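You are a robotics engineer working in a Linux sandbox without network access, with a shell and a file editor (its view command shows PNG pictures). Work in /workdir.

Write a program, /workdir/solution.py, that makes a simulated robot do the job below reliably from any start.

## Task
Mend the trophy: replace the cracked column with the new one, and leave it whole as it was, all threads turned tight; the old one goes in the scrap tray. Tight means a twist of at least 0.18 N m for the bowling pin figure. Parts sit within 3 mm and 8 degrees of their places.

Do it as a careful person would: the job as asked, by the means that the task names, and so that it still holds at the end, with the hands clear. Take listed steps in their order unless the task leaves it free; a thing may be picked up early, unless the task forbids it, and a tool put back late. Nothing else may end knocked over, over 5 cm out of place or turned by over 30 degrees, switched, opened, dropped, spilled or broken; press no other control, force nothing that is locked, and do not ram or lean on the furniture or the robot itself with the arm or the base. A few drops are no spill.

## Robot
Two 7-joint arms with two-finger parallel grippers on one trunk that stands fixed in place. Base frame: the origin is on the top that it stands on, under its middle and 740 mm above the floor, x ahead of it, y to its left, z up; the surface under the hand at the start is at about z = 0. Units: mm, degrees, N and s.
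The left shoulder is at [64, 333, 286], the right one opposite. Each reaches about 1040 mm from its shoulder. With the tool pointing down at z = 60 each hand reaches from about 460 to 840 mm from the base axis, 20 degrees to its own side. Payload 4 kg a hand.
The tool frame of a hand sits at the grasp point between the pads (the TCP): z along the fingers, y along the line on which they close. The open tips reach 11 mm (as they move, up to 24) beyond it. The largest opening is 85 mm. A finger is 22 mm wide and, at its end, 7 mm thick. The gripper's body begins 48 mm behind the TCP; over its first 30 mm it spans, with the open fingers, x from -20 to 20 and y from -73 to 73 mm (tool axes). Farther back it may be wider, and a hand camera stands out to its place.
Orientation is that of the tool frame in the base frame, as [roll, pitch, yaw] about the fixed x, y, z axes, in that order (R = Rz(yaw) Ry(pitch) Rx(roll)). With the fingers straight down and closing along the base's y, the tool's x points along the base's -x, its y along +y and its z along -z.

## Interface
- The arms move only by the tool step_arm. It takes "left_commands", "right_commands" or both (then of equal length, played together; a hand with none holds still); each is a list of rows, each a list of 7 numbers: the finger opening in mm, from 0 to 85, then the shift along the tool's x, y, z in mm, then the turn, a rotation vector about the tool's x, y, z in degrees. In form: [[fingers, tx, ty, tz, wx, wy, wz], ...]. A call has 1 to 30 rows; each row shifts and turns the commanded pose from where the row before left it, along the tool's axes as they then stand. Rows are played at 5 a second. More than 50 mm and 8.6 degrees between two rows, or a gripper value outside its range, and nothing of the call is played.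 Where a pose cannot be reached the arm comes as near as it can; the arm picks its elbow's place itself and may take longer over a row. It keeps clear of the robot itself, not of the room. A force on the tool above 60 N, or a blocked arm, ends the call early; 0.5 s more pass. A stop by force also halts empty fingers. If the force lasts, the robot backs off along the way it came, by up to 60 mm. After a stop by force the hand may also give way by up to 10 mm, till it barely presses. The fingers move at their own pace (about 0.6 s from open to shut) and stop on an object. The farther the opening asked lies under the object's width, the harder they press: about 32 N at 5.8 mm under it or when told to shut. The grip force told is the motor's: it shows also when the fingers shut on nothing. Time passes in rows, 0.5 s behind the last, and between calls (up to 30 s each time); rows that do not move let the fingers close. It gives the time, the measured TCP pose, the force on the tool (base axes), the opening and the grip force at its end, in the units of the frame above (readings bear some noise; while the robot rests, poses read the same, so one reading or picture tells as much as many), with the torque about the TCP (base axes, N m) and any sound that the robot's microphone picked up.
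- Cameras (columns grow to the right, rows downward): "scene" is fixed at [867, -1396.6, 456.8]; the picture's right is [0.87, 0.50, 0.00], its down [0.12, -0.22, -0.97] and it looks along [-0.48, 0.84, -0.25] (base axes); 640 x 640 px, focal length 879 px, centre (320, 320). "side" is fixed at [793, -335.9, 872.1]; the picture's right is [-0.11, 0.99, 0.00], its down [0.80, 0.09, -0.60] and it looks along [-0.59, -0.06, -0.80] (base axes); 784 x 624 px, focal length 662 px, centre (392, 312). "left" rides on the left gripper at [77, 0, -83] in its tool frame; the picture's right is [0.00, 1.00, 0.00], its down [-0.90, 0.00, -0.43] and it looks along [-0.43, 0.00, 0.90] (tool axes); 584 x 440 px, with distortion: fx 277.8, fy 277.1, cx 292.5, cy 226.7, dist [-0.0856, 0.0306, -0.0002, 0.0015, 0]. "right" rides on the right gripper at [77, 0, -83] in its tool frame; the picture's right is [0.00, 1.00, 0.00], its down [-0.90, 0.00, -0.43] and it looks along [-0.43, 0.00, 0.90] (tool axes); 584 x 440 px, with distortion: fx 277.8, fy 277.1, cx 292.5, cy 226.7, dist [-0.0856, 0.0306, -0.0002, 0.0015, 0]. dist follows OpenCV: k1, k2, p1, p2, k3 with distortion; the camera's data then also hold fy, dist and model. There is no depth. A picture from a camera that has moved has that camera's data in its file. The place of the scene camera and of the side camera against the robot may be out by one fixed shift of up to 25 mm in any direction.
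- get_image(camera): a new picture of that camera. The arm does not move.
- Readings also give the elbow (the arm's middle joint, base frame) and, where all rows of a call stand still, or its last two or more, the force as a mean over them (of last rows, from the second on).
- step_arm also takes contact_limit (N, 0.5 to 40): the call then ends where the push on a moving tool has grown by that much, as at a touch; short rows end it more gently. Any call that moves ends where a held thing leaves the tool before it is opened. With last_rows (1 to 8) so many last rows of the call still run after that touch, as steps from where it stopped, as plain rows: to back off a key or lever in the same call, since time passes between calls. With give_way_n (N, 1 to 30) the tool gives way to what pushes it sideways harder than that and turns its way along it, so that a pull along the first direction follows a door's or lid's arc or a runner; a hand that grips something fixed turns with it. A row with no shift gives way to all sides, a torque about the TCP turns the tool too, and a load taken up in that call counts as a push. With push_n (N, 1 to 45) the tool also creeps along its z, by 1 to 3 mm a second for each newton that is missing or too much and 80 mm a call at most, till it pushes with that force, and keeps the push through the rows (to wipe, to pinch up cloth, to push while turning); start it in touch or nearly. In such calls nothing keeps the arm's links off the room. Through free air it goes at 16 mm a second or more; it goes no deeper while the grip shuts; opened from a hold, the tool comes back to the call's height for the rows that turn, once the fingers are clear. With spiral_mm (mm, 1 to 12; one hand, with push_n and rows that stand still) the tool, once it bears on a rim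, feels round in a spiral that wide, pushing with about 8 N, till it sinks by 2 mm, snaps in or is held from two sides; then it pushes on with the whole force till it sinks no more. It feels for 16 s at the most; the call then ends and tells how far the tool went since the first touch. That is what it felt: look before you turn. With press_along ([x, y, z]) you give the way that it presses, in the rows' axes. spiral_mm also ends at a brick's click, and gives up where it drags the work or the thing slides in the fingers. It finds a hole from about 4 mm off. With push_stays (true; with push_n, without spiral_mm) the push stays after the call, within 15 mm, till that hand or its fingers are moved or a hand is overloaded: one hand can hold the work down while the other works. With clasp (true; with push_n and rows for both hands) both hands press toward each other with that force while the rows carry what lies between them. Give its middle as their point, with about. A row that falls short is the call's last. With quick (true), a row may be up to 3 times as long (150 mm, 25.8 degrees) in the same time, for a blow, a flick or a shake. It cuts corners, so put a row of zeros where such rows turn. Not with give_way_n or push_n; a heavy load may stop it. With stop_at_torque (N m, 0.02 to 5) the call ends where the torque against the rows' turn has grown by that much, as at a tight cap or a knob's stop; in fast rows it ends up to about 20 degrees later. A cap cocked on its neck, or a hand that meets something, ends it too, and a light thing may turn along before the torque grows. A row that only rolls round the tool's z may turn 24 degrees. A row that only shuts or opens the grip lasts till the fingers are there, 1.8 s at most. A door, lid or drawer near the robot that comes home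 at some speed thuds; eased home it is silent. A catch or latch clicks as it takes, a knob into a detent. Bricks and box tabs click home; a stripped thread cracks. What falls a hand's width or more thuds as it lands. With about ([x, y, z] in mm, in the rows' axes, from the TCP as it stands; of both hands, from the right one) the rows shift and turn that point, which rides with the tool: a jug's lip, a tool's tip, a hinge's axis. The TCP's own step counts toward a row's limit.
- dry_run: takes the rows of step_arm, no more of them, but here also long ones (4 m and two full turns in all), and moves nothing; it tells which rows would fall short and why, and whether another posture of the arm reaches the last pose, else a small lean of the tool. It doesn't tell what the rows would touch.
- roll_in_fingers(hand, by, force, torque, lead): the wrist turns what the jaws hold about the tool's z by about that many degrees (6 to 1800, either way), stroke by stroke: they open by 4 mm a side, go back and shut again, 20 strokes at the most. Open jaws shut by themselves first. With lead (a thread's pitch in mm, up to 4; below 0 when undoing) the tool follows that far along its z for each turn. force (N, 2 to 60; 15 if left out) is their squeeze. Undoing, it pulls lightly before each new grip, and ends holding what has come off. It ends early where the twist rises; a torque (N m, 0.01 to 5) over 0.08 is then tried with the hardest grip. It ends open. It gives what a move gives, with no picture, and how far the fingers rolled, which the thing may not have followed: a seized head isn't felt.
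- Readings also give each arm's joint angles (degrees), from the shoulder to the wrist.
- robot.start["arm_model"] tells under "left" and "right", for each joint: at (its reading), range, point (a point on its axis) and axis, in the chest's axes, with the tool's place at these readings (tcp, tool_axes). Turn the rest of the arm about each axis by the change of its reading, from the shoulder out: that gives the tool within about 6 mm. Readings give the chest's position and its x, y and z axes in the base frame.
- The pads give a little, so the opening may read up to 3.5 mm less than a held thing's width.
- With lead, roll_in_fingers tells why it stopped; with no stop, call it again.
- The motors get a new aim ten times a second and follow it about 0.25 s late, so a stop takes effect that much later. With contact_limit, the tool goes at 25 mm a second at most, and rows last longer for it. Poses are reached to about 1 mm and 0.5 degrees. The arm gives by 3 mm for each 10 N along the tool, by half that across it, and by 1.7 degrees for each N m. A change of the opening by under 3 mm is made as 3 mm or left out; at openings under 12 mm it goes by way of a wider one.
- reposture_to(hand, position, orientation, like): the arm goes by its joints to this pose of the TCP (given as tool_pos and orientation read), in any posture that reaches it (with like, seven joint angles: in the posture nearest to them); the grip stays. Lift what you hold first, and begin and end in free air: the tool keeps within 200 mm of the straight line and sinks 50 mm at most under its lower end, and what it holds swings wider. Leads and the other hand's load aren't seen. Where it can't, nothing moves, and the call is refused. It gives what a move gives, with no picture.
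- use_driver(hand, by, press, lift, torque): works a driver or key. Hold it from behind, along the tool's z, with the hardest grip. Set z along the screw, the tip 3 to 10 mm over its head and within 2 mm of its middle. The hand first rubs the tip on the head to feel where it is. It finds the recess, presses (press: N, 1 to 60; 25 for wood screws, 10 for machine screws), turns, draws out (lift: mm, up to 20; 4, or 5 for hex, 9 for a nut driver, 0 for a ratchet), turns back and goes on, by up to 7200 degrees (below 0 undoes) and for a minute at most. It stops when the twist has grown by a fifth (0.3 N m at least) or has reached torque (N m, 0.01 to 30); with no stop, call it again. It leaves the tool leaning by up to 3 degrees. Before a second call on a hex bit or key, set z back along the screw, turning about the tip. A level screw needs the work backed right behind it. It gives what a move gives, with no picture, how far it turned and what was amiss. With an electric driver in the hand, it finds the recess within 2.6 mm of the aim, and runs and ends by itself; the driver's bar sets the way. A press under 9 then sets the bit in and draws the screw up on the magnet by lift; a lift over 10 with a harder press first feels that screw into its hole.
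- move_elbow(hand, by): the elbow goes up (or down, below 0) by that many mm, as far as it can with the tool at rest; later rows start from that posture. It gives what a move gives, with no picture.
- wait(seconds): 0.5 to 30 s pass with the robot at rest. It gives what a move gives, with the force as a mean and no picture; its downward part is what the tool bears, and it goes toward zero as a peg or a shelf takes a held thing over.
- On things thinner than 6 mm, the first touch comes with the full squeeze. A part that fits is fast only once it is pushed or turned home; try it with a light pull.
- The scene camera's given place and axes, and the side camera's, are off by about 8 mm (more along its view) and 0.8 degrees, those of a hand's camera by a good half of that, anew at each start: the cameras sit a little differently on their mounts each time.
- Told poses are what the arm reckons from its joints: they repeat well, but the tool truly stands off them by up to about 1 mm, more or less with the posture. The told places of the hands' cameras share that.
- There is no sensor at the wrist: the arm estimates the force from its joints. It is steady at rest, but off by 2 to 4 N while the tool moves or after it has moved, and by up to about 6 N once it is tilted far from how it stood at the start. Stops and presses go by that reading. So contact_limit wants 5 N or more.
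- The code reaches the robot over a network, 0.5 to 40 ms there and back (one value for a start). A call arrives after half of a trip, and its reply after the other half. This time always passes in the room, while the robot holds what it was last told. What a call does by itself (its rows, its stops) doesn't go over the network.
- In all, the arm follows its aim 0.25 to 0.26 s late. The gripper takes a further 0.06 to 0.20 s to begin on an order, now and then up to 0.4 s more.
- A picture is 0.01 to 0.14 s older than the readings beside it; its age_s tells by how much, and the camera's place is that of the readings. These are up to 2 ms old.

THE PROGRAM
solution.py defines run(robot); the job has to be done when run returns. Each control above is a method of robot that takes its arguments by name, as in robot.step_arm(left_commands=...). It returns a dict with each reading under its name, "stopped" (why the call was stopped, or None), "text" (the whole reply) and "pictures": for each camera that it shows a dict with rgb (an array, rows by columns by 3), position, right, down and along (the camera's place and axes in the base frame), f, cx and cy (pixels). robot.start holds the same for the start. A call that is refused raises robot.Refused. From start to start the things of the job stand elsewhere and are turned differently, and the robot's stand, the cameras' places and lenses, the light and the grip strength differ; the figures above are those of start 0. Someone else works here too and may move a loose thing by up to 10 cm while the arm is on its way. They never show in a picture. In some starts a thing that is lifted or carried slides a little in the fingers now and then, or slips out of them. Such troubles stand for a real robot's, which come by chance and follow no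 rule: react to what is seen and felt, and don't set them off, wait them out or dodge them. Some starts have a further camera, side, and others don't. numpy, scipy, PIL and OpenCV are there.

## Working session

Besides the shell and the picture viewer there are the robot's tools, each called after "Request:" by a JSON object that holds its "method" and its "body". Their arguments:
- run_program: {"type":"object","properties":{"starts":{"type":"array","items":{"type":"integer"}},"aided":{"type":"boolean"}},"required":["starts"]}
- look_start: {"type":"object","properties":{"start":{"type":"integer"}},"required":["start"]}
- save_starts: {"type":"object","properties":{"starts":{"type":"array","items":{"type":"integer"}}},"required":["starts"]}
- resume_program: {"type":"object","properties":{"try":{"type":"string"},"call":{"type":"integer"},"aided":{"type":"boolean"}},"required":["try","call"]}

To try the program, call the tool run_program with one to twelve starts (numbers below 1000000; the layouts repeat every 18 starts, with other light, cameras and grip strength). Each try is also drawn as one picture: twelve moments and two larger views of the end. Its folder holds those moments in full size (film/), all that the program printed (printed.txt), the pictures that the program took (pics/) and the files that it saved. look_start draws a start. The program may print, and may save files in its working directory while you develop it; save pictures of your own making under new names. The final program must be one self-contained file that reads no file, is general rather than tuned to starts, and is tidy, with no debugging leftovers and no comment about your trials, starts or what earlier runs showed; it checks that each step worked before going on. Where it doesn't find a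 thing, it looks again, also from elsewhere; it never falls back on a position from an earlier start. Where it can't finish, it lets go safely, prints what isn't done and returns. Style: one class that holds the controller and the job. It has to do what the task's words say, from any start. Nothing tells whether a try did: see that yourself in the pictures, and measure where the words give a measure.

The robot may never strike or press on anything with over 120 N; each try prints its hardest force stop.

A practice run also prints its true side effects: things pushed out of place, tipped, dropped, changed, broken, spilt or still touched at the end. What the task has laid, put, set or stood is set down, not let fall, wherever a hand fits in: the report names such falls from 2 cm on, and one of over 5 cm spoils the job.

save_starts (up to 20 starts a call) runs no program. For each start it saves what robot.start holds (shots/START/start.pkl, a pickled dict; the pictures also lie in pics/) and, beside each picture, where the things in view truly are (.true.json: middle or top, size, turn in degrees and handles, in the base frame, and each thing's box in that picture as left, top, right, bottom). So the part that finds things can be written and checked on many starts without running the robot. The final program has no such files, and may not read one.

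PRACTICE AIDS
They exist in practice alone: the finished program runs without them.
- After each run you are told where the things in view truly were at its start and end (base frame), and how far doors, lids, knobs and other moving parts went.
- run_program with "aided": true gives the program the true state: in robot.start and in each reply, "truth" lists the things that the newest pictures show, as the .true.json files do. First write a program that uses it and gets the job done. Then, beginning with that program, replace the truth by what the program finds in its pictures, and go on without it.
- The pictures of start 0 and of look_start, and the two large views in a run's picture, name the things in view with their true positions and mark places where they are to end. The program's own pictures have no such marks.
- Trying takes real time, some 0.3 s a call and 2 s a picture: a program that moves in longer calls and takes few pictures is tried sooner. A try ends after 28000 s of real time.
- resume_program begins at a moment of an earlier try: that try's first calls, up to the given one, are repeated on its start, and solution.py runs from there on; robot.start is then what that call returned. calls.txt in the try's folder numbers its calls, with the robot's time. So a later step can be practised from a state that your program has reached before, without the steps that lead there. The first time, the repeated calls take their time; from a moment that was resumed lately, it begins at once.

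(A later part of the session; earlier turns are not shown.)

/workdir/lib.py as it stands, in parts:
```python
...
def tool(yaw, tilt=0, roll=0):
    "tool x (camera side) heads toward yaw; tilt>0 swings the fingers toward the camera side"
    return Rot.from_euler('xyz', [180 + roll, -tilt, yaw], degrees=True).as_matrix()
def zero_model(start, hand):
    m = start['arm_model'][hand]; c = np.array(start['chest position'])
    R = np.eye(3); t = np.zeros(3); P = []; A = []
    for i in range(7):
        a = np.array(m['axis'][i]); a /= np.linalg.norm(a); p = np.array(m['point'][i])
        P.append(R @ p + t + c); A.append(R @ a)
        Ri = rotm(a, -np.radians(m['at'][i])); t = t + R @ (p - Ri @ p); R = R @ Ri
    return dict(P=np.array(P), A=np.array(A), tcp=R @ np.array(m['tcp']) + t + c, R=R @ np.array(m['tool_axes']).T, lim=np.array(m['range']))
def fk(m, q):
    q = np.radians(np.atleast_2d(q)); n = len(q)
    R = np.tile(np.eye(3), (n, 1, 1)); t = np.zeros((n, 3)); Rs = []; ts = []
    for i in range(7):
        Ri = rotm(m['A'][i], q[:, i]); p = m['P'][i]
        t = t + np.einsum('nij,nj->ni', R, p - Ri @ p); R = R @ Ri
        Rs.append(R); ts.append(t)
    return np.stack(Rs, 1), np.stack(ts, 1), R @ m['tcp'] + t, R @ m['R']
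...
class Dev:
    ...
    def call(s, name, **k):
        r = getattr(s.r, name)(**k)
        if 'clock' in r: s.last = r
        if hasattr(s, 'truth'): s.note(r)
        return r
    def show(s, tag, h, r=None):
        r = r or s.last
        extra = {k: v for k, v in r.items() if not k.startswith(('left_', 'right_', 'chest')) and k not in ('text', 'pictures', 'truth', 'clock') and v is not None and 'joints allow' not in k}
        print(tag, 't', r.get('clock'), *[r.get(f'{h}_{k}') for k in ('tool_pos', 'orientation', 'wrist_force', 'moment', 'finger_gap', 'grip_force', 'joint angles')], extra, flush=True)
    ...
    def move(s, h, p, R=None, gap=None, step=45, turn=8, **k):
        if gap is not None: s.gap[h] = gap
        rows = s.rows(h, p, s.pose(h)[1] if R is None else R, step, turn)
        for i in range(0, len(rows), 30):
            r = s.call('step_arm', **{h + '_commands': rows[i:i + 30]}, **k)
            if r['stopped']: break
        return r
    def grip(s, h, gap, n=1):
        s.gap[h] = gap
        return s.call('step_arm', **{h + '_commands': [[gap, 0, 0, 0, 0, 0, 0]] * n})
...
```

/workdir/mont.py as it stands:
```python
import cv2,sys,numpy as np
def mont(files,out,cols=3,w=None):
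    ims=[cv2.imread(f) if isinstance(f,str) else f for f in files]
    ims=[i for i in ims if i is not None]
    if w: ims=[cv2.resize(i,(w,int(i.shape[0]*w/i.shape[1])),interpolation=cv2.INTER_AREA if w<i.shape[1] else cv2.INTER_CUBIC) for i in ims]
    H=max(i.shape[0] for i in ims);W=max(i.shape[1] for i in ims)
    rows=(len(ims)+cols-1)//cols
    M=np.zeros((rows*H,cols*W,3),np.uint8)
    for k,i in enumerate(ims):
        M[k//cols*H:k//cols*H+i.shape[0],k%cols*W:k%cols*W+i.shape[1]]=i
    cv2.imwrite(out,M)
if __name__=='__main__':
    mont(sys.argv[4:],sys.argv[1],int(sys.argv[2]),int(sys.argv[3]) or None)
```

Request:
{"method": "resume_program", "body": {"try": "005_start6", "call": 17, "aided": true}}

```text
start 6: the program ran to its end; ended at 189 s after 84 calls; force stops 0; side effects: none; picture: runs/006_start6/film.png
truly, at the start (base frame, mm): trophy base middle [194.0, -59.0, 86.0], turned 175.0 degrees; column ring middle [194.0, -59.0, 38.0], turned 175.0 degrees; column middle [155.0, -179.0, 38.0], turned 67.0 degrees; marble tier middle [194.0, -59.0, 125.0], turned 175.0 degrees; trophy riser middle [194.0, -59.0, 147.0], turned 175.0 degrees; bowling pin figure middle [194.0, -59.0, 207.0], turned 175.0 degrees; cracked column middle [194.0, -59.0, 79.0], turned 175.0 degrees; scrap tray top [130.0, 190.0, 4.0], turned 90.0 degrees
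truly, at the end (base frame, mm): trophy base middle [194.0, -61.0, 86.0], turned 179.0 degrees; column ring middle [194.0, -61.0, 38.0], turned 179.0 degrees; column middle [155.0, -179.0, 38.0], turned 67.0 degrees; marble tier middle [194.0, -61.0, 125.0], turned 179.0 degrees; trophy riser middle [194.0, -61.0, 147.0], turned 179.0 degrees; bowling pin figure middle [194.0, -61.0, 213.0], turned 140.0 degrees; cracked column middle [194.0, -61.0, 79.0], turned 179.0 degrees; scrap tray top [130.0, 190.0, 4.0], turned 90.0 degrees; scrap tray middle [130.0, 190.0, 18.0], turned 90.0 degrees; trophy leaflet middle [-190.0, -154.0, 133.0], turned 90.0 degrees
5] [180.0, -0.1, -100.0] [-0.1, -0.1, -1.0] [0.02, 0.03, 0.13] 36.3 0.0 [131.2, 36.2, 103.4, 119.8, -36.7, 73.6, -112.8] {}
real 41.353726863861084
grip t 148.9 [194.2, -58.9, 219.8] [179.9, -0.1, -99.9] [0.2, -0.2, -0.4] [0.06, 0.09, 0.1] 26.1 23.9 [131.2, 36.0, 103.3, 119.8, -36.7, 73.6, -112.8] {}
turn t 154.0 [194.7, -58.6, 220.2] [179.9, -0.2, -135.7] [-1.9, -1.2, 0.7] [-0.09, -0.07, -0.07] 26.1 23.6 [3.6, 44.8, -100.4, 116.4, 44.8, 78.3, 104.7] {}
pull t 154.7 [194.4, -58.4, 221.1] [-180.0, -0.1, -135.9] [-1.1, 0.2, -1.5] [-0.1, -0.09, -0.1] 26.1 23.5 [3.6, 44.7, -100.5, 116.4, 44.8, 78.4, 104.6] {}
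    [('y base', [194.0, -61.0, 86.0], 179.0, 0), ('e tier', [194.0, -61.0, 125.0], 179.0, 0), ('figure', [193.0, -60.0, 214.0], -148.0, 1)]
back t 161.6 [193.9, -58.7, 220.2] [-179.7, -0.1, -100.1] [-1.3, -0.7, -1.0] [0.14, -0.13, 0.11] 36.3 0.0 [132.7, 32.9, 101.1, 119.8, -34.1, 70.7, -117.1] {}
real 36.60902380943298
grip t 162.5 [194.0, -58.7, 220.1] [-179.7, -0.1, -99.5] [-1.3, -0.6, -0.3] [0.09, -0.14, 0.13] 26.1 23.7 [132.7, 32.6, 100.9, 119.8, -33.9, 70.6, -116.8] {}
turn t 167.6 [194.3, -58.7, 221.1] [179.8, -0.2, -135.8] [-2.3, -2.2, -0.6] [0.21, -0.1, 0.17] 26.1 23.9 [3.5, 44.8, -100.5, 116.4, 44.7, 78.3, 104.9] {}
pull t 168.3 [194.6, -58.6, 222.8] [179.9, -0.2, -135.9] [-0.9, -1.7, -1.3] [0.31, -0.08, 0.09] 26.1 23.8 [3.5, 44.5, -100.6, 116.1, 44.5, 78.5, 104.8] {}
    [('y base', [194.0, -61.0, 86.0], 179.0, 0), ('e tier', [194.0, -61.0, 125.0], 179.0, 0), ('figure', [193.0, -61.0, 215.0], 177.0, 1)]
back t 175.1 [194.5, -58.9, 222.1] [-179.8, -0.1, -100.1] [-0.4, -1.4, -1.6] [0.3, 0.01, 0.03] 36.3 0.0 [132.8, 32.3, 101.0, 119.6, -33.5, 70.6, -117.8] {}
real 38.48646068572998
grip t 176.1 [194.5, -59.0, 221.9] [-179.8, -0.2, -99.5] [-0.2, -1.0, -0.8] [0.2, -0.05, 0.01] 26.1 23.4 [132.9, 32.1, 100.8, 119.6, -33.3, 70.5, -117.4] {}
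turn t 181.2 [194.6, -58.8, 222.3] [180.0, 0.1, -135.8] [-1.3, -2.3, 2.4] [-0.07, -0.19, -0.08] 26.1 24.0 [2.1, 40.5, -97.6, 116.4, 41.9, 74.8, 108.9] {}
pull t 181.9 [194.5, -58.8, 223.2] [180.0, 0.1, -135.8] [-0.9, -1.8, -1.0] [0.05, -0.06, -0.09] 26.1 24.2 [2.0, 40.4, -97.7, 116.3, 41.8, 74.9, 109.0] {}
    [('y base', [194.0, -61.0, 86.0], 179.0, 0), ('e tier', [194.0, -61.0, 125.0], 179.0, 0), ('figure', [194.0, -61.0, 214.0], 140.0, 0)]
back t 188.8 [194.7, -59.1, 223.0] [-179.9, 0.2, -99.9] [0.5, -1.5, -0.5] [0.09, 0.1, -0.12] 36.3 0.1 [132.7, 33.0, 102.1, 119.6, -34.3, 71.4, -116.2] {}
real 37.41000032424927
```

```bash
cd /workdir; grep -E "^(brk|pull|    \[|back t 3|real)" runs/006_start6/printed.txt | cut -c1-175 | head -36; python3 -c "
import cv2,glob
from mont import mont
fs=sorted(glob.glob('runs/006_start6/pics/*scene.png'))[-8:]
mont([cv2.resize(cv2.imread(f)[240:380,255:355],None,fx=4,fy=4,interpolation=cv2.INTER_CUBIC) for f in fs],'v/a.png',4)"
```

```text
back t 33.5 [194.3, -58.2, 212.4] [-179.8, 0.0, -99.9] [-1.0, -2.1, -3.0] [0.25, 0.02, -0.12] 45.2 0.1 [132.6, 28.4, 96.1, 120.8, -31.1, 65.8, -121.7] {}
real 2.24187970161438
brk t 35.8 [195.1, -58.6, 212.5] [-179.8, -0.2, -96.2] [1.8, 0.9, -1.9] [0.13, 0.03, -0.26] 26.1 23.8 [132.2, 27.5, 94.9, 120.6, -30.2, 65.3, -119.2] {}
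brk t 36.6 [195.0, -58.6, 212.5] [-179.8, -0.1, -92.2] [0.6, 1.2, -0.6] [0.21, -0.06, -0.22] 26.1 23.4 [132.4, 26.4, 94.1, 120.7, -29.3, 64.5, -116.5] {}
brk t 37.3 [194.9, -58.6, 212.5] [-179.8, 0.0, -88.0] [1.1, 0.6, -0.3] [0.21, 0.12, -0.18] 26.1 23.9 [132.6, 25.3, 93.2, 120.7, -28.3, 63.6, -113.7] {}
brk t 38.0 [194.9, -58.6, 212.5] [-179.8, 0.0, -83.9] [1.2, 0.3, -0.6] [0.14, 0.06, 0.01] 26.1 24.1 [132.7, 24.2, 92.3, 120.8, -27.3, 62.9, -110.9] {}
brk t 38.8 [194.8, -58.7, 212.6] [-179.8, -0.1, -80.1] [0.7, 1.8, -1.3] [0.08, 0.08, 0.08] 26.1 24.0 [132.6, 23.3, 91.2, 120.7, -26.3, 62.4, -108.5] {}
brk t 39.5 [194.8, -58.7, 212.6] [-179.8, -0.1, -76.1] [2.0, 1.6, -0.4] [0.05, 0.15, 0.08] 26.1 24.3 [132.6, 22.3, 90.2, 120.7, -25.3, 61.7, -105.8] {}
pull t 45.0 [193.8, -60.2, 213.6] [180.0, -0.2, -135.4] [-3.0, -2.2, -2.9] [0.01, 0.01, -0.04] 26.1 24.0 [3.0, 42.2, -97.6, 117.4, 43.5, 74.8, 107.5] {}
    [('y base', [194.0, -61.0, 86.0], 178.0, 0), ('e tier', [194.0, -61.0, 125.0], 178.0, 0), ('figure', [194.0, -61.0, 208.0], 140.0, 0)]
real 46.71495294570923
pull t 58.7 [195.0, -58.4, 214.3] [-179.8, 0.0, -135.7] [-0.9, -2.1, -4.0] [0.31, -0.11, 0.14] 26.1 24.3 [2.4, 37.9, -93.8, 117.1, 40.4, 71.4, 111.7] {}
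    [('y base', [193.0, -61.0, 86.0], 178.0, 0), ('e tier', [193.0, -61.0, 125.0], 178.0, 0), ('figure', [193.0, -61.0, 209.0], 104.0, 0)]
real 36.472959995269775
pull t 72.4 [194.5, -59.3, 215.2] [-179.8, 0.3, -135.7] [0.7, -3.7, -4.2] [0.1, -0.19, 0.0] 26.1 23.9 [3.9, 44.7, -99.9, 117.4, 45.5, 77.5, 104.1] {}
    [('y base', [194.0, -61.0, 86.0], 178.0, 0), ('e tier', [194.0, -61.0, 125.0], 178.0, 0), ('figure', [194.0, -61.0, 210.0], 68.0, 0)]
real 34.55829453468323
pull t 86.0 [194.9, -58.9, 216.4] [-179.8, 0.3, -135.6] [1.4, 1.3, -5.4] [0.31, -0.13, 0.01] 26.1 24.0 [2.7, 40.7, -96.9, 117.2, 42.8, 74.0, 108.3] {}
    [('y base', [193.0, -61.0, 86.0], 178.0, 0), ('e tier', [193.0, -61.0, 125.0], 178.0, 0), ('figure', [193.0, -61.0, 210.0], 32.0, 0)]
real 34.0689537525177
pull t 99.5 [195.0, -58.9, 217.4] [-179.7, 0.2, -135.8] [0.1, -3.5, 0.0] [0.27, -0.2, 0.0] 26.1 23.9 [4.4, 46.0, -101.1, 117.0, 46.2, 79.1, 102.8] {}
    [('y base', [194.0, -61.0, 86.0], 178.0, 0), ('e tier', [194.0, -61.0, 125.0], 179.0, 0), ('figure', [194.0, -61.0, 211.0], -4.0, 0)]
real 35.36428785324097
pull t 113.4 [195.1, -58.6, 218.9] [-179.7, 0.0, -135.6] [1.2, -4.0, 0.5] [0.29, -0.19, 0.2] 26.1 23.9 [2.4, 39.1, -95.6, 116.7, 41.1, 73.2, 110.5] {}
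    [('y base', [194.0, -61.0, 86.0], 179.0, 0), ('e tier', [194.0, -61.0, 125.0], 179.0, 0), ('figure', [194.0, -61.0, 212.0], -40.0, 0)]
real 39.65186548233032
pull t 127.1 [194.2, -59.0, 219.4] [179.9, 0.2, -135.9] [-0.6, -0.5, -0.8] [-0.01, -0.17, 0.02] 26.1 23.8 [3.9, 45.9, -101.6, 116.9, 45.9, 79.1, 103.0] {}
    [('y base', [194.0, -61.0, 86.0], 179.0, 0), ('e tier', [194.0, -61.0, 125.0], 179.0, 0), ('figure', [193.0, -61.0, 213.0], -76.0, 1)]
real 39.6241614818573
pull t 140.9 [194.4, -58.7, 220.4] [179.9, -0.1, -136.0] [-1.2, -2.5, -0.2] [0.46, -0.15, 0.11] 26.1 23.7 [1.6, 37.9, -95.0, 116.5, 39.9, 72.3, 111.8] {}
    [('y base', [194.0, -61.0, 86.0], 179.0, 0), ('e tier', [194.0, -61.0, 125.0], 179.0, 0), ('figure', [193.0, -61.0, 214.0], -112.0, 1)]
real 41.353726863861084
pull t 154.7 [194.4, -58.4, 221.1] [-180.0, -0.1, -135.9] [-1.1, 0.2, -1.5] [-0.1, -0.09, -0.1] 26.1 23.5 [3.6, 44.7, -100.5, 116.4, 44.8, 78.4, 104.6] {}
    [('y base', [194.0, -61.0, 86.0], 179.0, 0), ('e tier', [194.0, -61.0, 125.0], 179.0, 0), ('figure', [193.0, -60.0, 214.0], -148.0, 1)]
real 36.60902380943298
pull t 168.3 [194.6, -58.6, 222.8] [179.9, -0.2, -135.9] [-0.9, -1.7, -1.3] [0.31, -0.08, 0.09] 26.1 23.8 [3.5, 44.5, -100.6, 116.1, 44.5, 78.5, 104.8] {}
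```

View /workdir/v/a.png

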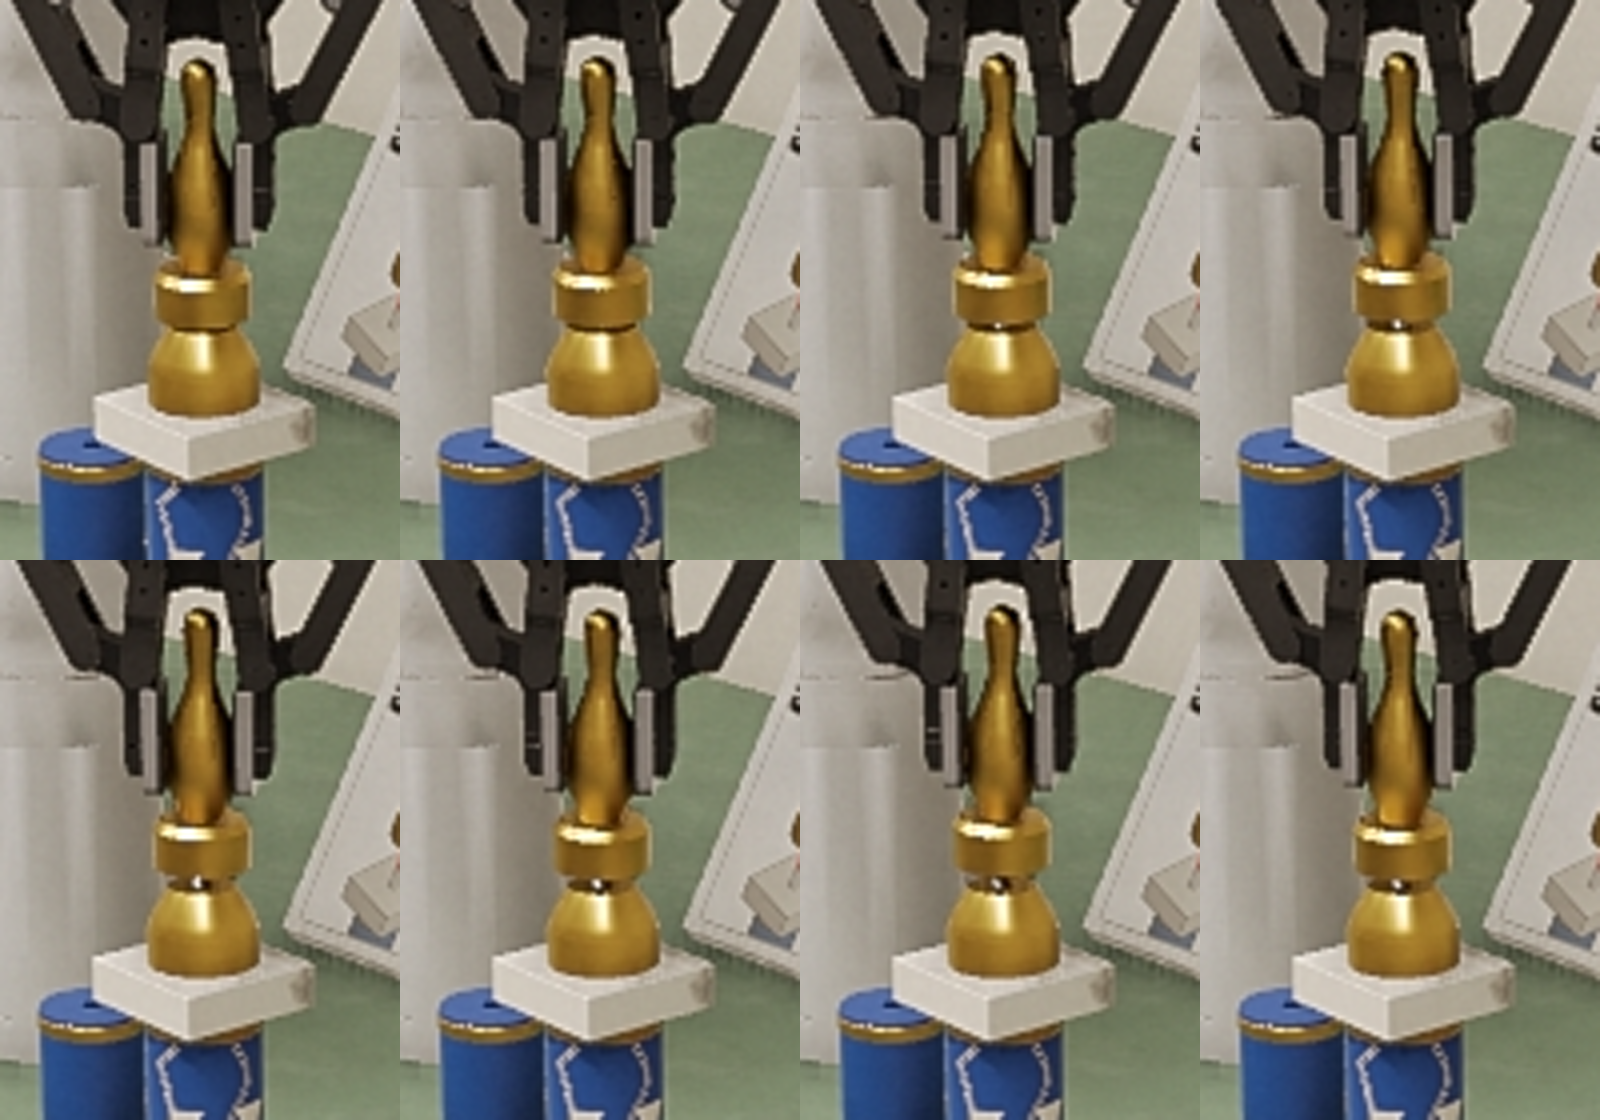

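```bash
cd /workdir; cat > solution.py <<'E'
import sys; sys.path.insert(0, '/workdir')
from lib import *
def run(robot):
    d = Dev(robot); h = 'right'
    def roll(deg, gap, per=24, **k):
        n = int(np.ceil(abs(deg) / per)); d.gap[h] = gap
        return d.call('step_arm', **{h + '_commands': [[gap, 0, 0, 0, 0, 0, deg / n]] * n}, **k)
    def fig():
        d.call('get_image', camera='scene'); return [(k[-4:], v['centre'], v['yaw']) for k, v in d.truth.items() if k in ('trophy base', 'bowling pin figure', 'marble tier')]
    def st(tag): print(tag, d.last['clock'], d.last[h + '_orientation'][2], d.last[h + '_moment'][2], d.last['stopped'], fig())
    d.grip(h, 0); st('grip')
    for j in range(8): roll(2, 0); st('tighten')
    d.grip(h, 40); st('open'); d.grip(h, 0); st('grip')
    for j in range(12): roll(-3, 0); st('loosen')
    roll(60, 0, per=4, stop_at_torque=0.25); st('tq')
    d.grip(h, 60); st('open')
    d.move(h, [194, -59, 330], tool(64)); d.show('up', h)
    for deg, per in ((100, 24), (-200, 24), (200, 12), (-200, 12), (230, 8), (-260, 8), (260, 16), (-260, 16)):
        roll(deg, 60, per if abs(deg) / per <= 30 else 9); d.show(f'roll {deg} {per}', h)
E
```

```text
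(no output)
```

Request:
{"method": "resume_program", "body": {"try": "005_start6", "call": 17, "aided": true}}

```text
start 6: the program ran to its end; ended at 93 s after 59 calls; force stops 0; side effects: none; picture: runs/007_start6/film.png
truly, at the start (base frame, mm): trophy base middle [194.0, -59.0, 86.0], turned 175.0 degrees; column ring middle [194.0, -59.0, 38.0], turned 175.0 degrees; column middle [155.0, -179.0, 38.0], turned 67.0 degrees; marble tier middle [194.0, -59.0, 125.0], turned 175.0 degrees; trophy riser middle [194.0, -59.0, 147.0], turned 175.0 degrees; bowling pin figure middle [194.0, -59.0, 207.0], turned 175.0 degrees; cracked column middle [194.0, -59.0, 79.0], turned 175.0 degrees; scrap tray top [130.0, 190.0, 4.0], turned 90.0 degrees
truly, at the end (base frame, mm): trophy base middle [195.0, -59.0, 86.0], turned 175.0 degrees; column ring middle [195.0, -59.0, 38.0], turned 175.0 degrees; column middle [155.0, -179.0, 38.0], turned 67.0 degrees; marble tier middle [195.0, -59.0, 125.0], turned 175.0 degrees; trophy riser middle [195.0, -59.0, 147.0], turned 175.0 degrees; bowling pin figure middle [195.0, -59.0, 207.0], turned 172.0 degrees; cracked column middle [195.0, -59.0, 79.0], turned 175.0 degrees; scrap tray top [130.0, 190.0, 4.0], turned 90.0 degrees; scrap tray middle [130.0, 190.0, 18.0], turned 90.0 degrees
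0, 86.0], 175.0), ('tier', [195.0, -59.0, 125.0], 175.0), ('gure', [195.0, -59.0, 207.0], -173.0)]
loosen 47.7 51.1 -0.05 None [('base', [195.0, -59.0, 86.0], 175.0), ('tier', [195.0, -59.0, 125.0], 175.0), ('gure', [195.0, -59.0, 207.0], -170.0)]
loosen 48.4 53.9 -0.09 None [('base', [195.0, -59.0, 86.0], 175.0), ('tier', [195.0, -59.0, 125.0], 175.0), ('gure', [195.0, -59.0, 207.0], -168.0)]
loosen 49.2 57.0 -0.06 None [('base', [195.0, -59.0, 86.0], 175.0), ('tier', [195.0, -59.0, 125.0], 175.0), ('gure', [195.0, -59.0, 207.0], -164.0)]
loosen 50.0 60.0 -0.1 None [('base', [195.0, -59.0, 86.0], 175.0), ('tier', [195.0, -59.0, 125.0], 175.0), ('gure', [195.0, -59.0, 207.0], -161.0)]
tq 52.2 33.2 -0.14 stopped in row 8 (right hand): the torque grew by the amount asked; the commanded pose is now the measured one [('base', [195.0, -59.0, 86.0], 175.0), ('tier', [195.0, -59.0, 125.0], 175.0), ('gure', [195.0, -59.0, 207.0], 172.0)]
open 53.6 33.7 0.07 None [('base', [195.0, -59.0, 86.0], 175.0), ('tier', [195.0, -59.0, 125.0], 175.0), ('gure', [195.0, -59.0, 207.0], 172.0)]
up t 55.0 [193.5, -59.5, 330.6] [-179.9, -0.3, 63.9] [0.6, -1.2, -1.6] [0.05, 0.12, 0.05] 60.4 0.1 [58.1, -0.8, -5.2, 103.1, -0.1, 77.5, 0.6] {}
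roll 100 24 t 57.4 [193.8, -59.1, 330.1] [180.0, -0.1, -36.2] [-0.6, -0.4, -0.6] [0.13, -0.14, 0.07] 60.4 0.0 [55.7, -0.4, -7.7, 102.8, 0.0, 77.7, -99.7] {}
roll -200 24 t 61.5 [193.5, -59.1, 330.1] [180.0, 0.0, 164.0] [-1.0, -0.5, -0.5] [0.06, -0.1, 0.0] 60.4 0.0 [52.8, -0.4, -10.6, 102.7, -0.1, 77.6, 100.6] {}
roll 200 12 t 65.6 [193.5, -59.2, 330.3] [-179.9, -0.2, -36.2] [0.1, -0.7, -2.2] [0.04, -0.04, -0.16] 60.4 0.0 [49.1, -0.4, -14.4, 102.7, 0.1, 77.6, -99.7] {}
roll -200 12 t 69.7 [193.3, -58.6, 330.0] [180.0, 0.0, 164.3] [-0.3, -3.0, -1.7] [0.54, 0.03, 0.01] 60.4 0.2 [46.8, -0.2, -16.6, 102.5, -0.1, 77.7, 100.9] {}
roll 230 8 t 76.0 [193.4, -59.1, 330.4] [-179.8, 0.1, -66.1] [-0.7, -0.3, -1.3] [0.01, -0.02, -0.02] 60.4 0.2 [43.9, -0.3, -19.4, 102.6, -0.1, 77.6, -129.4] {}
roll -260 8 t 82.5 [193.8, -58.6, 330.1] [179.9, 0.0, -166.0] [-1.2, -0.5, -0.2] [0.0, -0.13, 0.16] 60.4 0.0 [41.4, -0.1, -21.9, 102.4, -0.1, 77.6, 130.7] {}
roll 260 16 t 87.6 [193.8, -58.9, 330.1] [-179.9, 0.1, -66.0] [-0.7, -0.7, -1.1] [0.03, -0.15, 0.04] 60.4 0.0 [39.6, -0.2, -23.5, 102.5, -0.1, 77.5, -129.1] {}
roll -260 16 t 92.7 [193.8, -58.5, 329.8] [179.9, 0.0, -165.8] [0.4, -1.1, -1.0] [0.12, 0.05, 0.01] 60.4 0.0 [37.6, 0.0, -25.5, 102.4, -0.1, 77.5, 131.1] {}
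```

```bash
cd /workdir; cut -c1-200 runs/007_start6/printed.txt | sed 's/\.0//g'
```

```text
grip 32.2 40.2 02 None [('base', [194, -59, 86], 175), ('tier', [194, -59, 125], 175), ('gure', [194, -59, 207], 175)]
tighten 33 38.5 0.29 None [('base', [194, -59, 86], 175), ('tier', [194, -59, 125], 175), ('gure', [194, -59, 207], 174)]
tighten 33.8 36.6 0.29 None [('base', [194, -59, 86], 175), ('tier', [194, -59, 125], 175), ('gure', [194, -59, 207], 172)]
tighten 34.6 34.4 0.24 None [('base', [194, -59, 86], 175), ('tier', [194, -59, 125], 175), ('gure', [194, -59, 207], 170)]
tighten 35.4 32.7 0.39 None [('base', [194, -59, 86], 175), ('tier', [194, -59, 125], 175), ('gure', [194, -59, 207], 168)]
tighten 36.2 30.9 0.38 None [('base', [194, -59, 86], 175), ('tier', [194, -59, 125], 175), ('gure', [194, -59, 207], 167)]
tighten 37 28.6 0.38 None [('base', [194, -59, 86], 175), ('tier', [194, -59, 125], 175), ('gure', [194, -59, 207], 167)]
tighten 37.8 26.8 0.34 None [('base', [195, -59, 86], 175), ('tier', [195, -59, 125], 175), ('gure', [195, -59, 207], 166)]
tighten 38.6 24.7 0.46 None [('base', [195, -59, 86], 175), ('tier', [195, -59, 125], 175), ('gure', [195, -59, 207], 165)]
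open 39.6 24.1 07 None [('base', [195, -59, 86], 175), ('tier', [195, -59, 125], 175), ('gure', [195, -59, 207], 165)]
grip 40.6 24.1 04 None [('base', [195, -59, 86], 175), ('tier', [195, -59, 125], 175), ('gure', [195, -59, 207], 165)]
loosen 41.4 26.8 -0.32 None [('base', [195, -59, 86], 175), ('tier', [195, -59, 125], 175), ('gure', [195, -59, 207], 166)]
loosen 42.1 29.7 -0.29 None [('base', [195, -59, 86], 175), ('tier', [195, -59, 125], 175), ('gure', [195, -59, 207], 168)]
loosen 42.9 32.8 -0.21 None [('base', [195, -59, 86], 175), ('tier', [195, -59, 125], 175), ('gure', [195, -59, 207], 171)]
loosen 43.7 36 -0.1 None [('base', [195, -59, 86], 175), ('tier', [195, -59, 125], 175), ('gure', [195, -59, 207], 175)]
loosen 44.5 38.8 -0.22 None [('base', [195, -59, 86], 175), ('tier', [195, -59, 125], 175), ('gure', [195, -59, 207], 177)]
loosen 45.3 42 -0.15 None [('base', [195, -59, 86], 175), ('tier', [195, -59, 125], 175), ('gure', [195, -59, 207], -179)]
loosen 46.1 44.8 -04 None [('base', [195, -59, 86], 175), ('tier', [195, -59, 125], 175), ('gure', [195, -59, 207], -177)]
loosen 46.9 47.9 -05 None [('base', [195, -59, 86], 175), ('tier', [195, -59, 125], 175), ('gure', [195, -59, 207], -173)]
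loosen 47.7 51.1 -05 None [('base', [195, -59, 86], 175), ('tier', [195, -59, 125], 175), ('gure', [195, -59, 207], -170)]
loosen 48.4 53.9 -09 None [('base', [195, -59, 86], 175), ('tier', [195, -59, 125], 175), ('gure', [195, -59, 207], -168)]
loosen 49.2 57 -06 None [('base', [195, -59, 86], 175), ('tier', [195, -59, 125], 175), ('gure', [195, -59, 207], -164)]
loosen 50 60 -0.1 None [('base', [195, -59, 86], 175), ('tier', [195, -59, 125], 175), ('gure', [195, -59, 207], -161)]
tq 52.2 33.2 -0.14 stopped in row 8 (right hand): the torque grew by the amount asked; the commanded pose is now the measured one [('base', [195, -59, 86], 175), ('tier', [195, -59, 125]
open 53.6 33.7 07 None [('base', [195, -59, 86], 175), ('tier', [195, -59, 125], 175), ('gure', [195, -59, 207], 172)]
up t 55 [193.5, -59.5, 330.6] [-179.9, -0.3, 63.9] [0.6, -1.2, -1.6] [05, 0.12, 05] 60.4 0.1 [58.1, -0.8, -5.2, 103.1, -0.1, 77.5, 0.6] {}
roll 100 24 t 57.4 [193.8, -59.1, 330.1] [180, -0.1, -36.2] [-0.6, -0.4, -0.6] [0.13, -0.14, 07] 60.4 0 [55.7, -0.4, -7.7, 102.8, 0, 77.7, -99.7] {}
roll -200 24 t 61.5 [193.5, -59.1, 330.1] [180, 0, 164] [-1, -0.5, -0.5] [06, -0.1, 0] 60.4 0 [52.8, -0.4, -10.6, 102.7, -0.1, 77.6, 100.6] {}
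roll 200 12 t 65.6 [193.5, -59.2, 330.3] [-179.9, -0.2, -36.2] [0.1, -0.7, -2.2] [04, -04, -0.16] 60.4 0 [49.1, -0.4, -14.4, 102.7, 0.1, 77.6, -99.7] {}
roll -200 12 t 69.7 [193.3, -58.6, 330] [180, 0, 164.3] [-0.3, -3, -1.7] [0.54, 03, 01] 60.4 0.2 [46.8, -0.2, -16.6, 102.5, -0.1, 77.7, 100.9] {}
roll 230 8 t 76 [193.4, -59.1, 330.4] [-179.8, 0.1, -66.1] [-0.7, -0.3, -1.3] [01, -02, -02] 60.4 0.2 [43.9, -0.3, -19.4, 102.6, -0.1, 77.6, -129.4] {}
roll -260 8 t 82.5 [193.8, -58.6, 330.1] [179.9, 0, -166] [-1.2, -0.5, -0.2] [0, -0.13, 0.16] 60.4 0 [41.4, -0.1, -21.9, 102.4, -0.1, 77.6, 130.7] {}
roll 260 16 t 87.6 [193.8, -58.9, 330.1] [-179.9, 0.1, -66] [-0.7, -0.7, -1.1] [03, -0.15, 04] 60.4 0 [39.6, -0.2, -23.5, 102.5, -0.1, 77.5, -129.1] {}
roll -260 16 t 92.7 [193.8, -58.5, 329.8] [179.9, 0, -165.8] [0.4, -1.1, -1] [0.12, 05, 01] 60.4 0 [37.6, 0, -25.5, 102.4, -0.1, 77.5, 131.1] {}
```

```bash
cd /workdir
cat > body.py <<'E'
from lib import *
import cv2, json, glob
def project(c, X):
    X = np.atleast_2d(X) - c['position']; Rm = np.array([c['right'], c['down'], c['along']]); Y = X @ Rm.T
    x, y = Y[:, 0] / Y[:, 2], Y[:, 1] / Y[:, 2]
    if 'dist' in c:
        k1, k2, p1, p2, k3 = c['dist']; r2 = x * x + y * y; g = 1 + k1 * r2 + k2 * r2 ** 2 + k3 * r2 ** 3
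        x, y = x * g + 2 * p1 * x * y + p2 * (r2 + 2 * x * x), y * g + p1 * (r2 + 2 * y * y) + 2 * p2 * x * y
    return np.c_[c['f'] * x + c['cx'], c.get('fy', c['f']) * y + c['cy']], Y[:, 2]
def chain(a, b, ra, rb=None, n=None):
    a, b = np.array(a, float), np.array(b, float); rb = rb or ra
    n = n or int(np.ceil(np.linalg.norm(b - a) / (0.8 * min(ra, rb)))) + 1
    t = np.linspace(0, 1, n)[:, None]
    return np.c_[a + (b - a) * t, ra + (rb - ra) * t]
def arm_spheres(m):
    P = m['P']; s = np.sign(P[0][1]); y = np.array([0, s, 0.]); z = np.array([0, 0, 1.])
    L = {0: [chain(P[0], P[1] - 26 * y, 46, 48)],
         1: [chain(P[1] + 30 * y, P[2] - 60 * z + 4 * y, 50, 40), chain(P[2] - 40 * z, P[2], 44)],
         2: [chain(P[2], P[3] + 26 * y, 46, 48)],
         3: [chain(P[3] - 30 * y, P[4] - 60 * z, 48, 36), chain(P[4] - 30 * z, P[4], 36)],
         4: [chain(P[4], P[5] - 28 * y, 36, 38)],
         5: [chain(P[5] + 28 * y, P[5] + 100 * z, 38, 36)]}
    return {k: np.vstack(v) for k, v in L.items()}
HAND = np.vstack([chain([0, 0, -205], [0, 0, -105], 42), chain([52, -30, -150], [52, 30, -150], 20), chain([40, 0, -105], [77, 0, -88], 12), [[80, 0, -90, 21]], [[-48, 0, -100, 24]],
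                  chain([0, -45, -70], [0, 45, -70], 26), chain([0, 54, -45], [0, 48, 0], 17, 13), chain([0, -54, -45], [0, -48, 0], 17, 13)])
POLE = np.vstack([[[0, 0, 15, 52], [0, 0, 65, 45]], chain([45, 0, 112], [-80, 0, 112], 34), chain([0, 0, 130], [-140, 0, 690], 24), chain([-140, 0, 690], [-70, 0, 900], 24), chain([-40, -45, 930], [-40, 45, 930], 55)])
def world_spheres(m, q):
    Rs, ts, p, R = fk(m, q); out = [chain([*m['P'][0][:2], 20], m['P'][0], 47)]
    for k, S in arm_spheres(m).items(): out.append(np.c_[S[:, :3] @ Rs[0, k].T + ts[0, k], S[:, 3]])
    out.append(np.c_[HAND[:, :3] @ R[0].T + p[0], HAND[:, 3]])
    return np.vstack(out)
def draw(im, c, S, col, k=1):
    uv, z = project(c, S[:, :3])
    for (u, v), zz, r in zip(uv, z, S[:, 3]):
        if zz > r and abs(u) < 3000 and abs(v) < 3000: cv2.circle(im, (int(u * k), int(v * k)), int(c['f'] * r / zz * k), col, 1, cv2.LINE_AA)
def fixcam(s, name, c):
    from scipy.optimize import least_squares
    th = [t for t in json.load(open(f'shots/{s}/pics/000_{name}.true.json'))['things'] if t['name'] in ('column', 'scrap tray', 'marble tier', 'bowling pin figure', 'column ring') and 'centre' in t]
    H, W = c['rgb'].shape[:2]; th = [t for t in th if min(t['box']) > 1 and t['box'][2] < W - 1 and t['box'][3] < H - 1]
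    X = np.array([t['centre'] for t in th]); U = np.array([[(t['box'][0] + t['box'][2]) / 2, (t['box'][1] + t['box'][3]) / 2] for t in th])
    def mk(x):
        R = Rot.from_rotvec(x[3:], degrees=True).as_matrix(); return dict(c, position=c['position'] + x[:3], right=R @ c['right'], down=R @ c['down'], along=R @ c['along'])
    x = least_squares(lambda x: np.r_[(project(mk(x), X)[0] - U).ravel() / 1.5, x[:3] / 15, x[3:] / 0.5], np.zeros(6)).x
    return mk(x)
if __name__ == '__main__':
    from mont import mont
    ims = []
    for s, name in ((6, 'side'), (16, 'side'), (2, 'side'), (31, 'scene'), (2, 'scene'), (12, 'scene')):
        d = pickle.load(open(f'shots/{s}/start.pkl', 'rb')); c = fixcam(s, name, d['pictures'][name]); im = c['rgb'][:, :, ::-1].copy()
        for h in ('left', 'right'): draw(im, c, world_spheres(zero_model(d, h), d[h + '_joint angles']), (0, 0, 255))
        draw(im, c, POLE, (0, 255, 255)); ims.append(im[:, 70:710] if name == 'side' else im)
    mont(ims, 'v/a.png', 3)
E
python3 body.py
```

```text
(no output)
```

View /workdir/v/a.png

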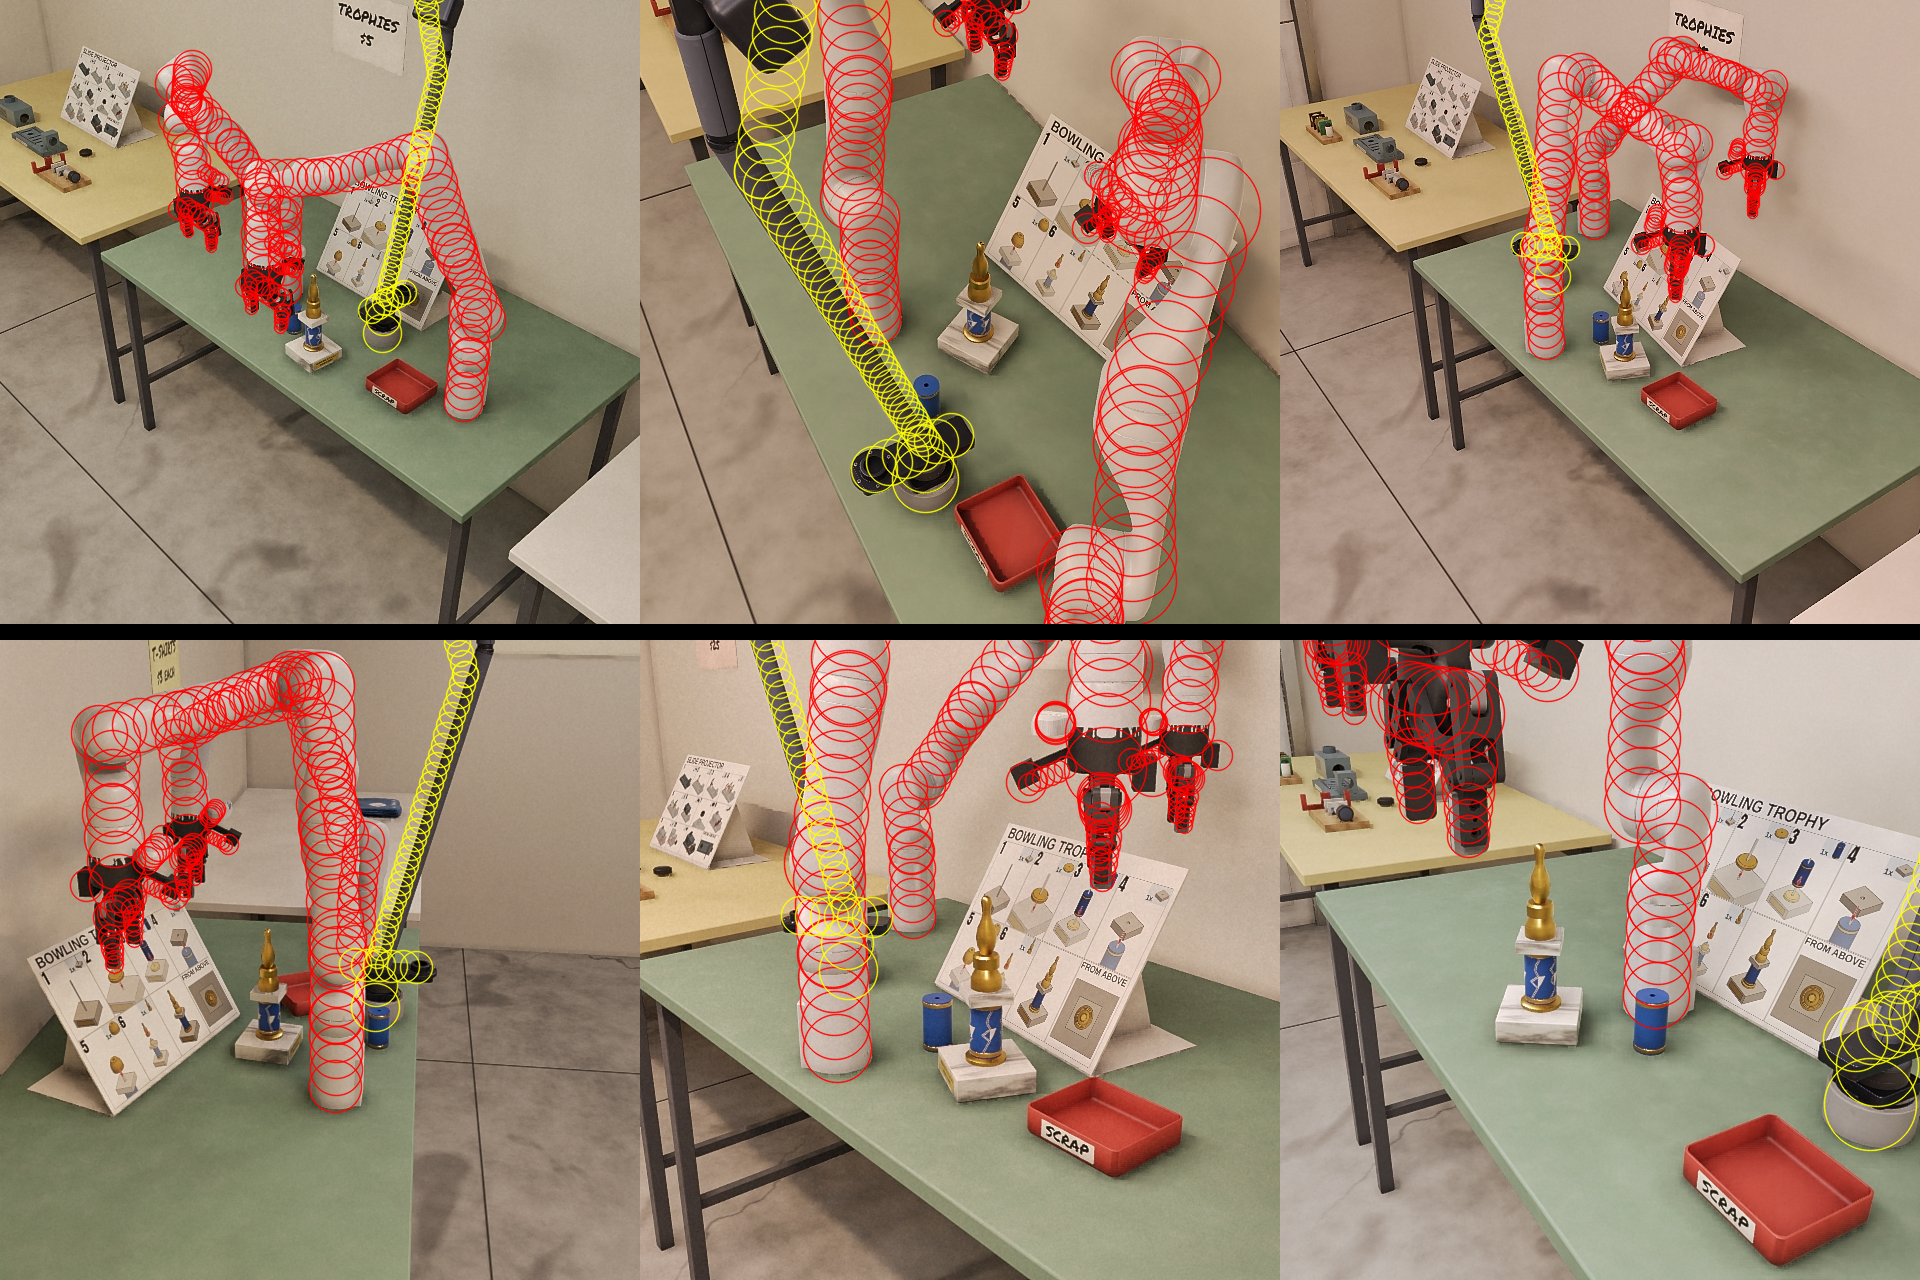

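```bash
cd /workdir; python3 - <<'E'
import re
s=open('body.py').read()
s=s.replace("chain([0, 0, 130], [-140, 0, 690], 24), chain([-140, 0, 690], [-70, 0, 900], 24), chain([-40, -45, 930], [-40, 45, 930], 55)","chain([0, 0, 130], [-165, 0, 680], 22), chain([-165, 0, 680], [-160, 0, 880], 24), chain([-120, -50, 900], [-120, 50, 900], 50)")
s=s.replace("P[5] - 28 * y","P[5] + 28 * y").replace("chain(P[5] + 28 * y, P[5] + 100","chain(P[5] - 28 * y, P[5] + 100").replace("n = n or int(np.ceil(np.linalg.norm(b - a) / (0.8 *","n = n or int(np.ceil(np.linalg.norm(b - a) / (1.3 *")
s=s.replace("((6, 'side'), (16, 'side'), (2, 'side'), (31, 'scene'), (2, 'scene'), (12, 'scene'))","((7, 'scene'), (13, 'side'), (9, 'side'), (29, 'scene'), (17, 'scene'), (15, 'side'))")
open('body.py','w').write(s)
E
python3 body.py
```

```text
(no output)
```

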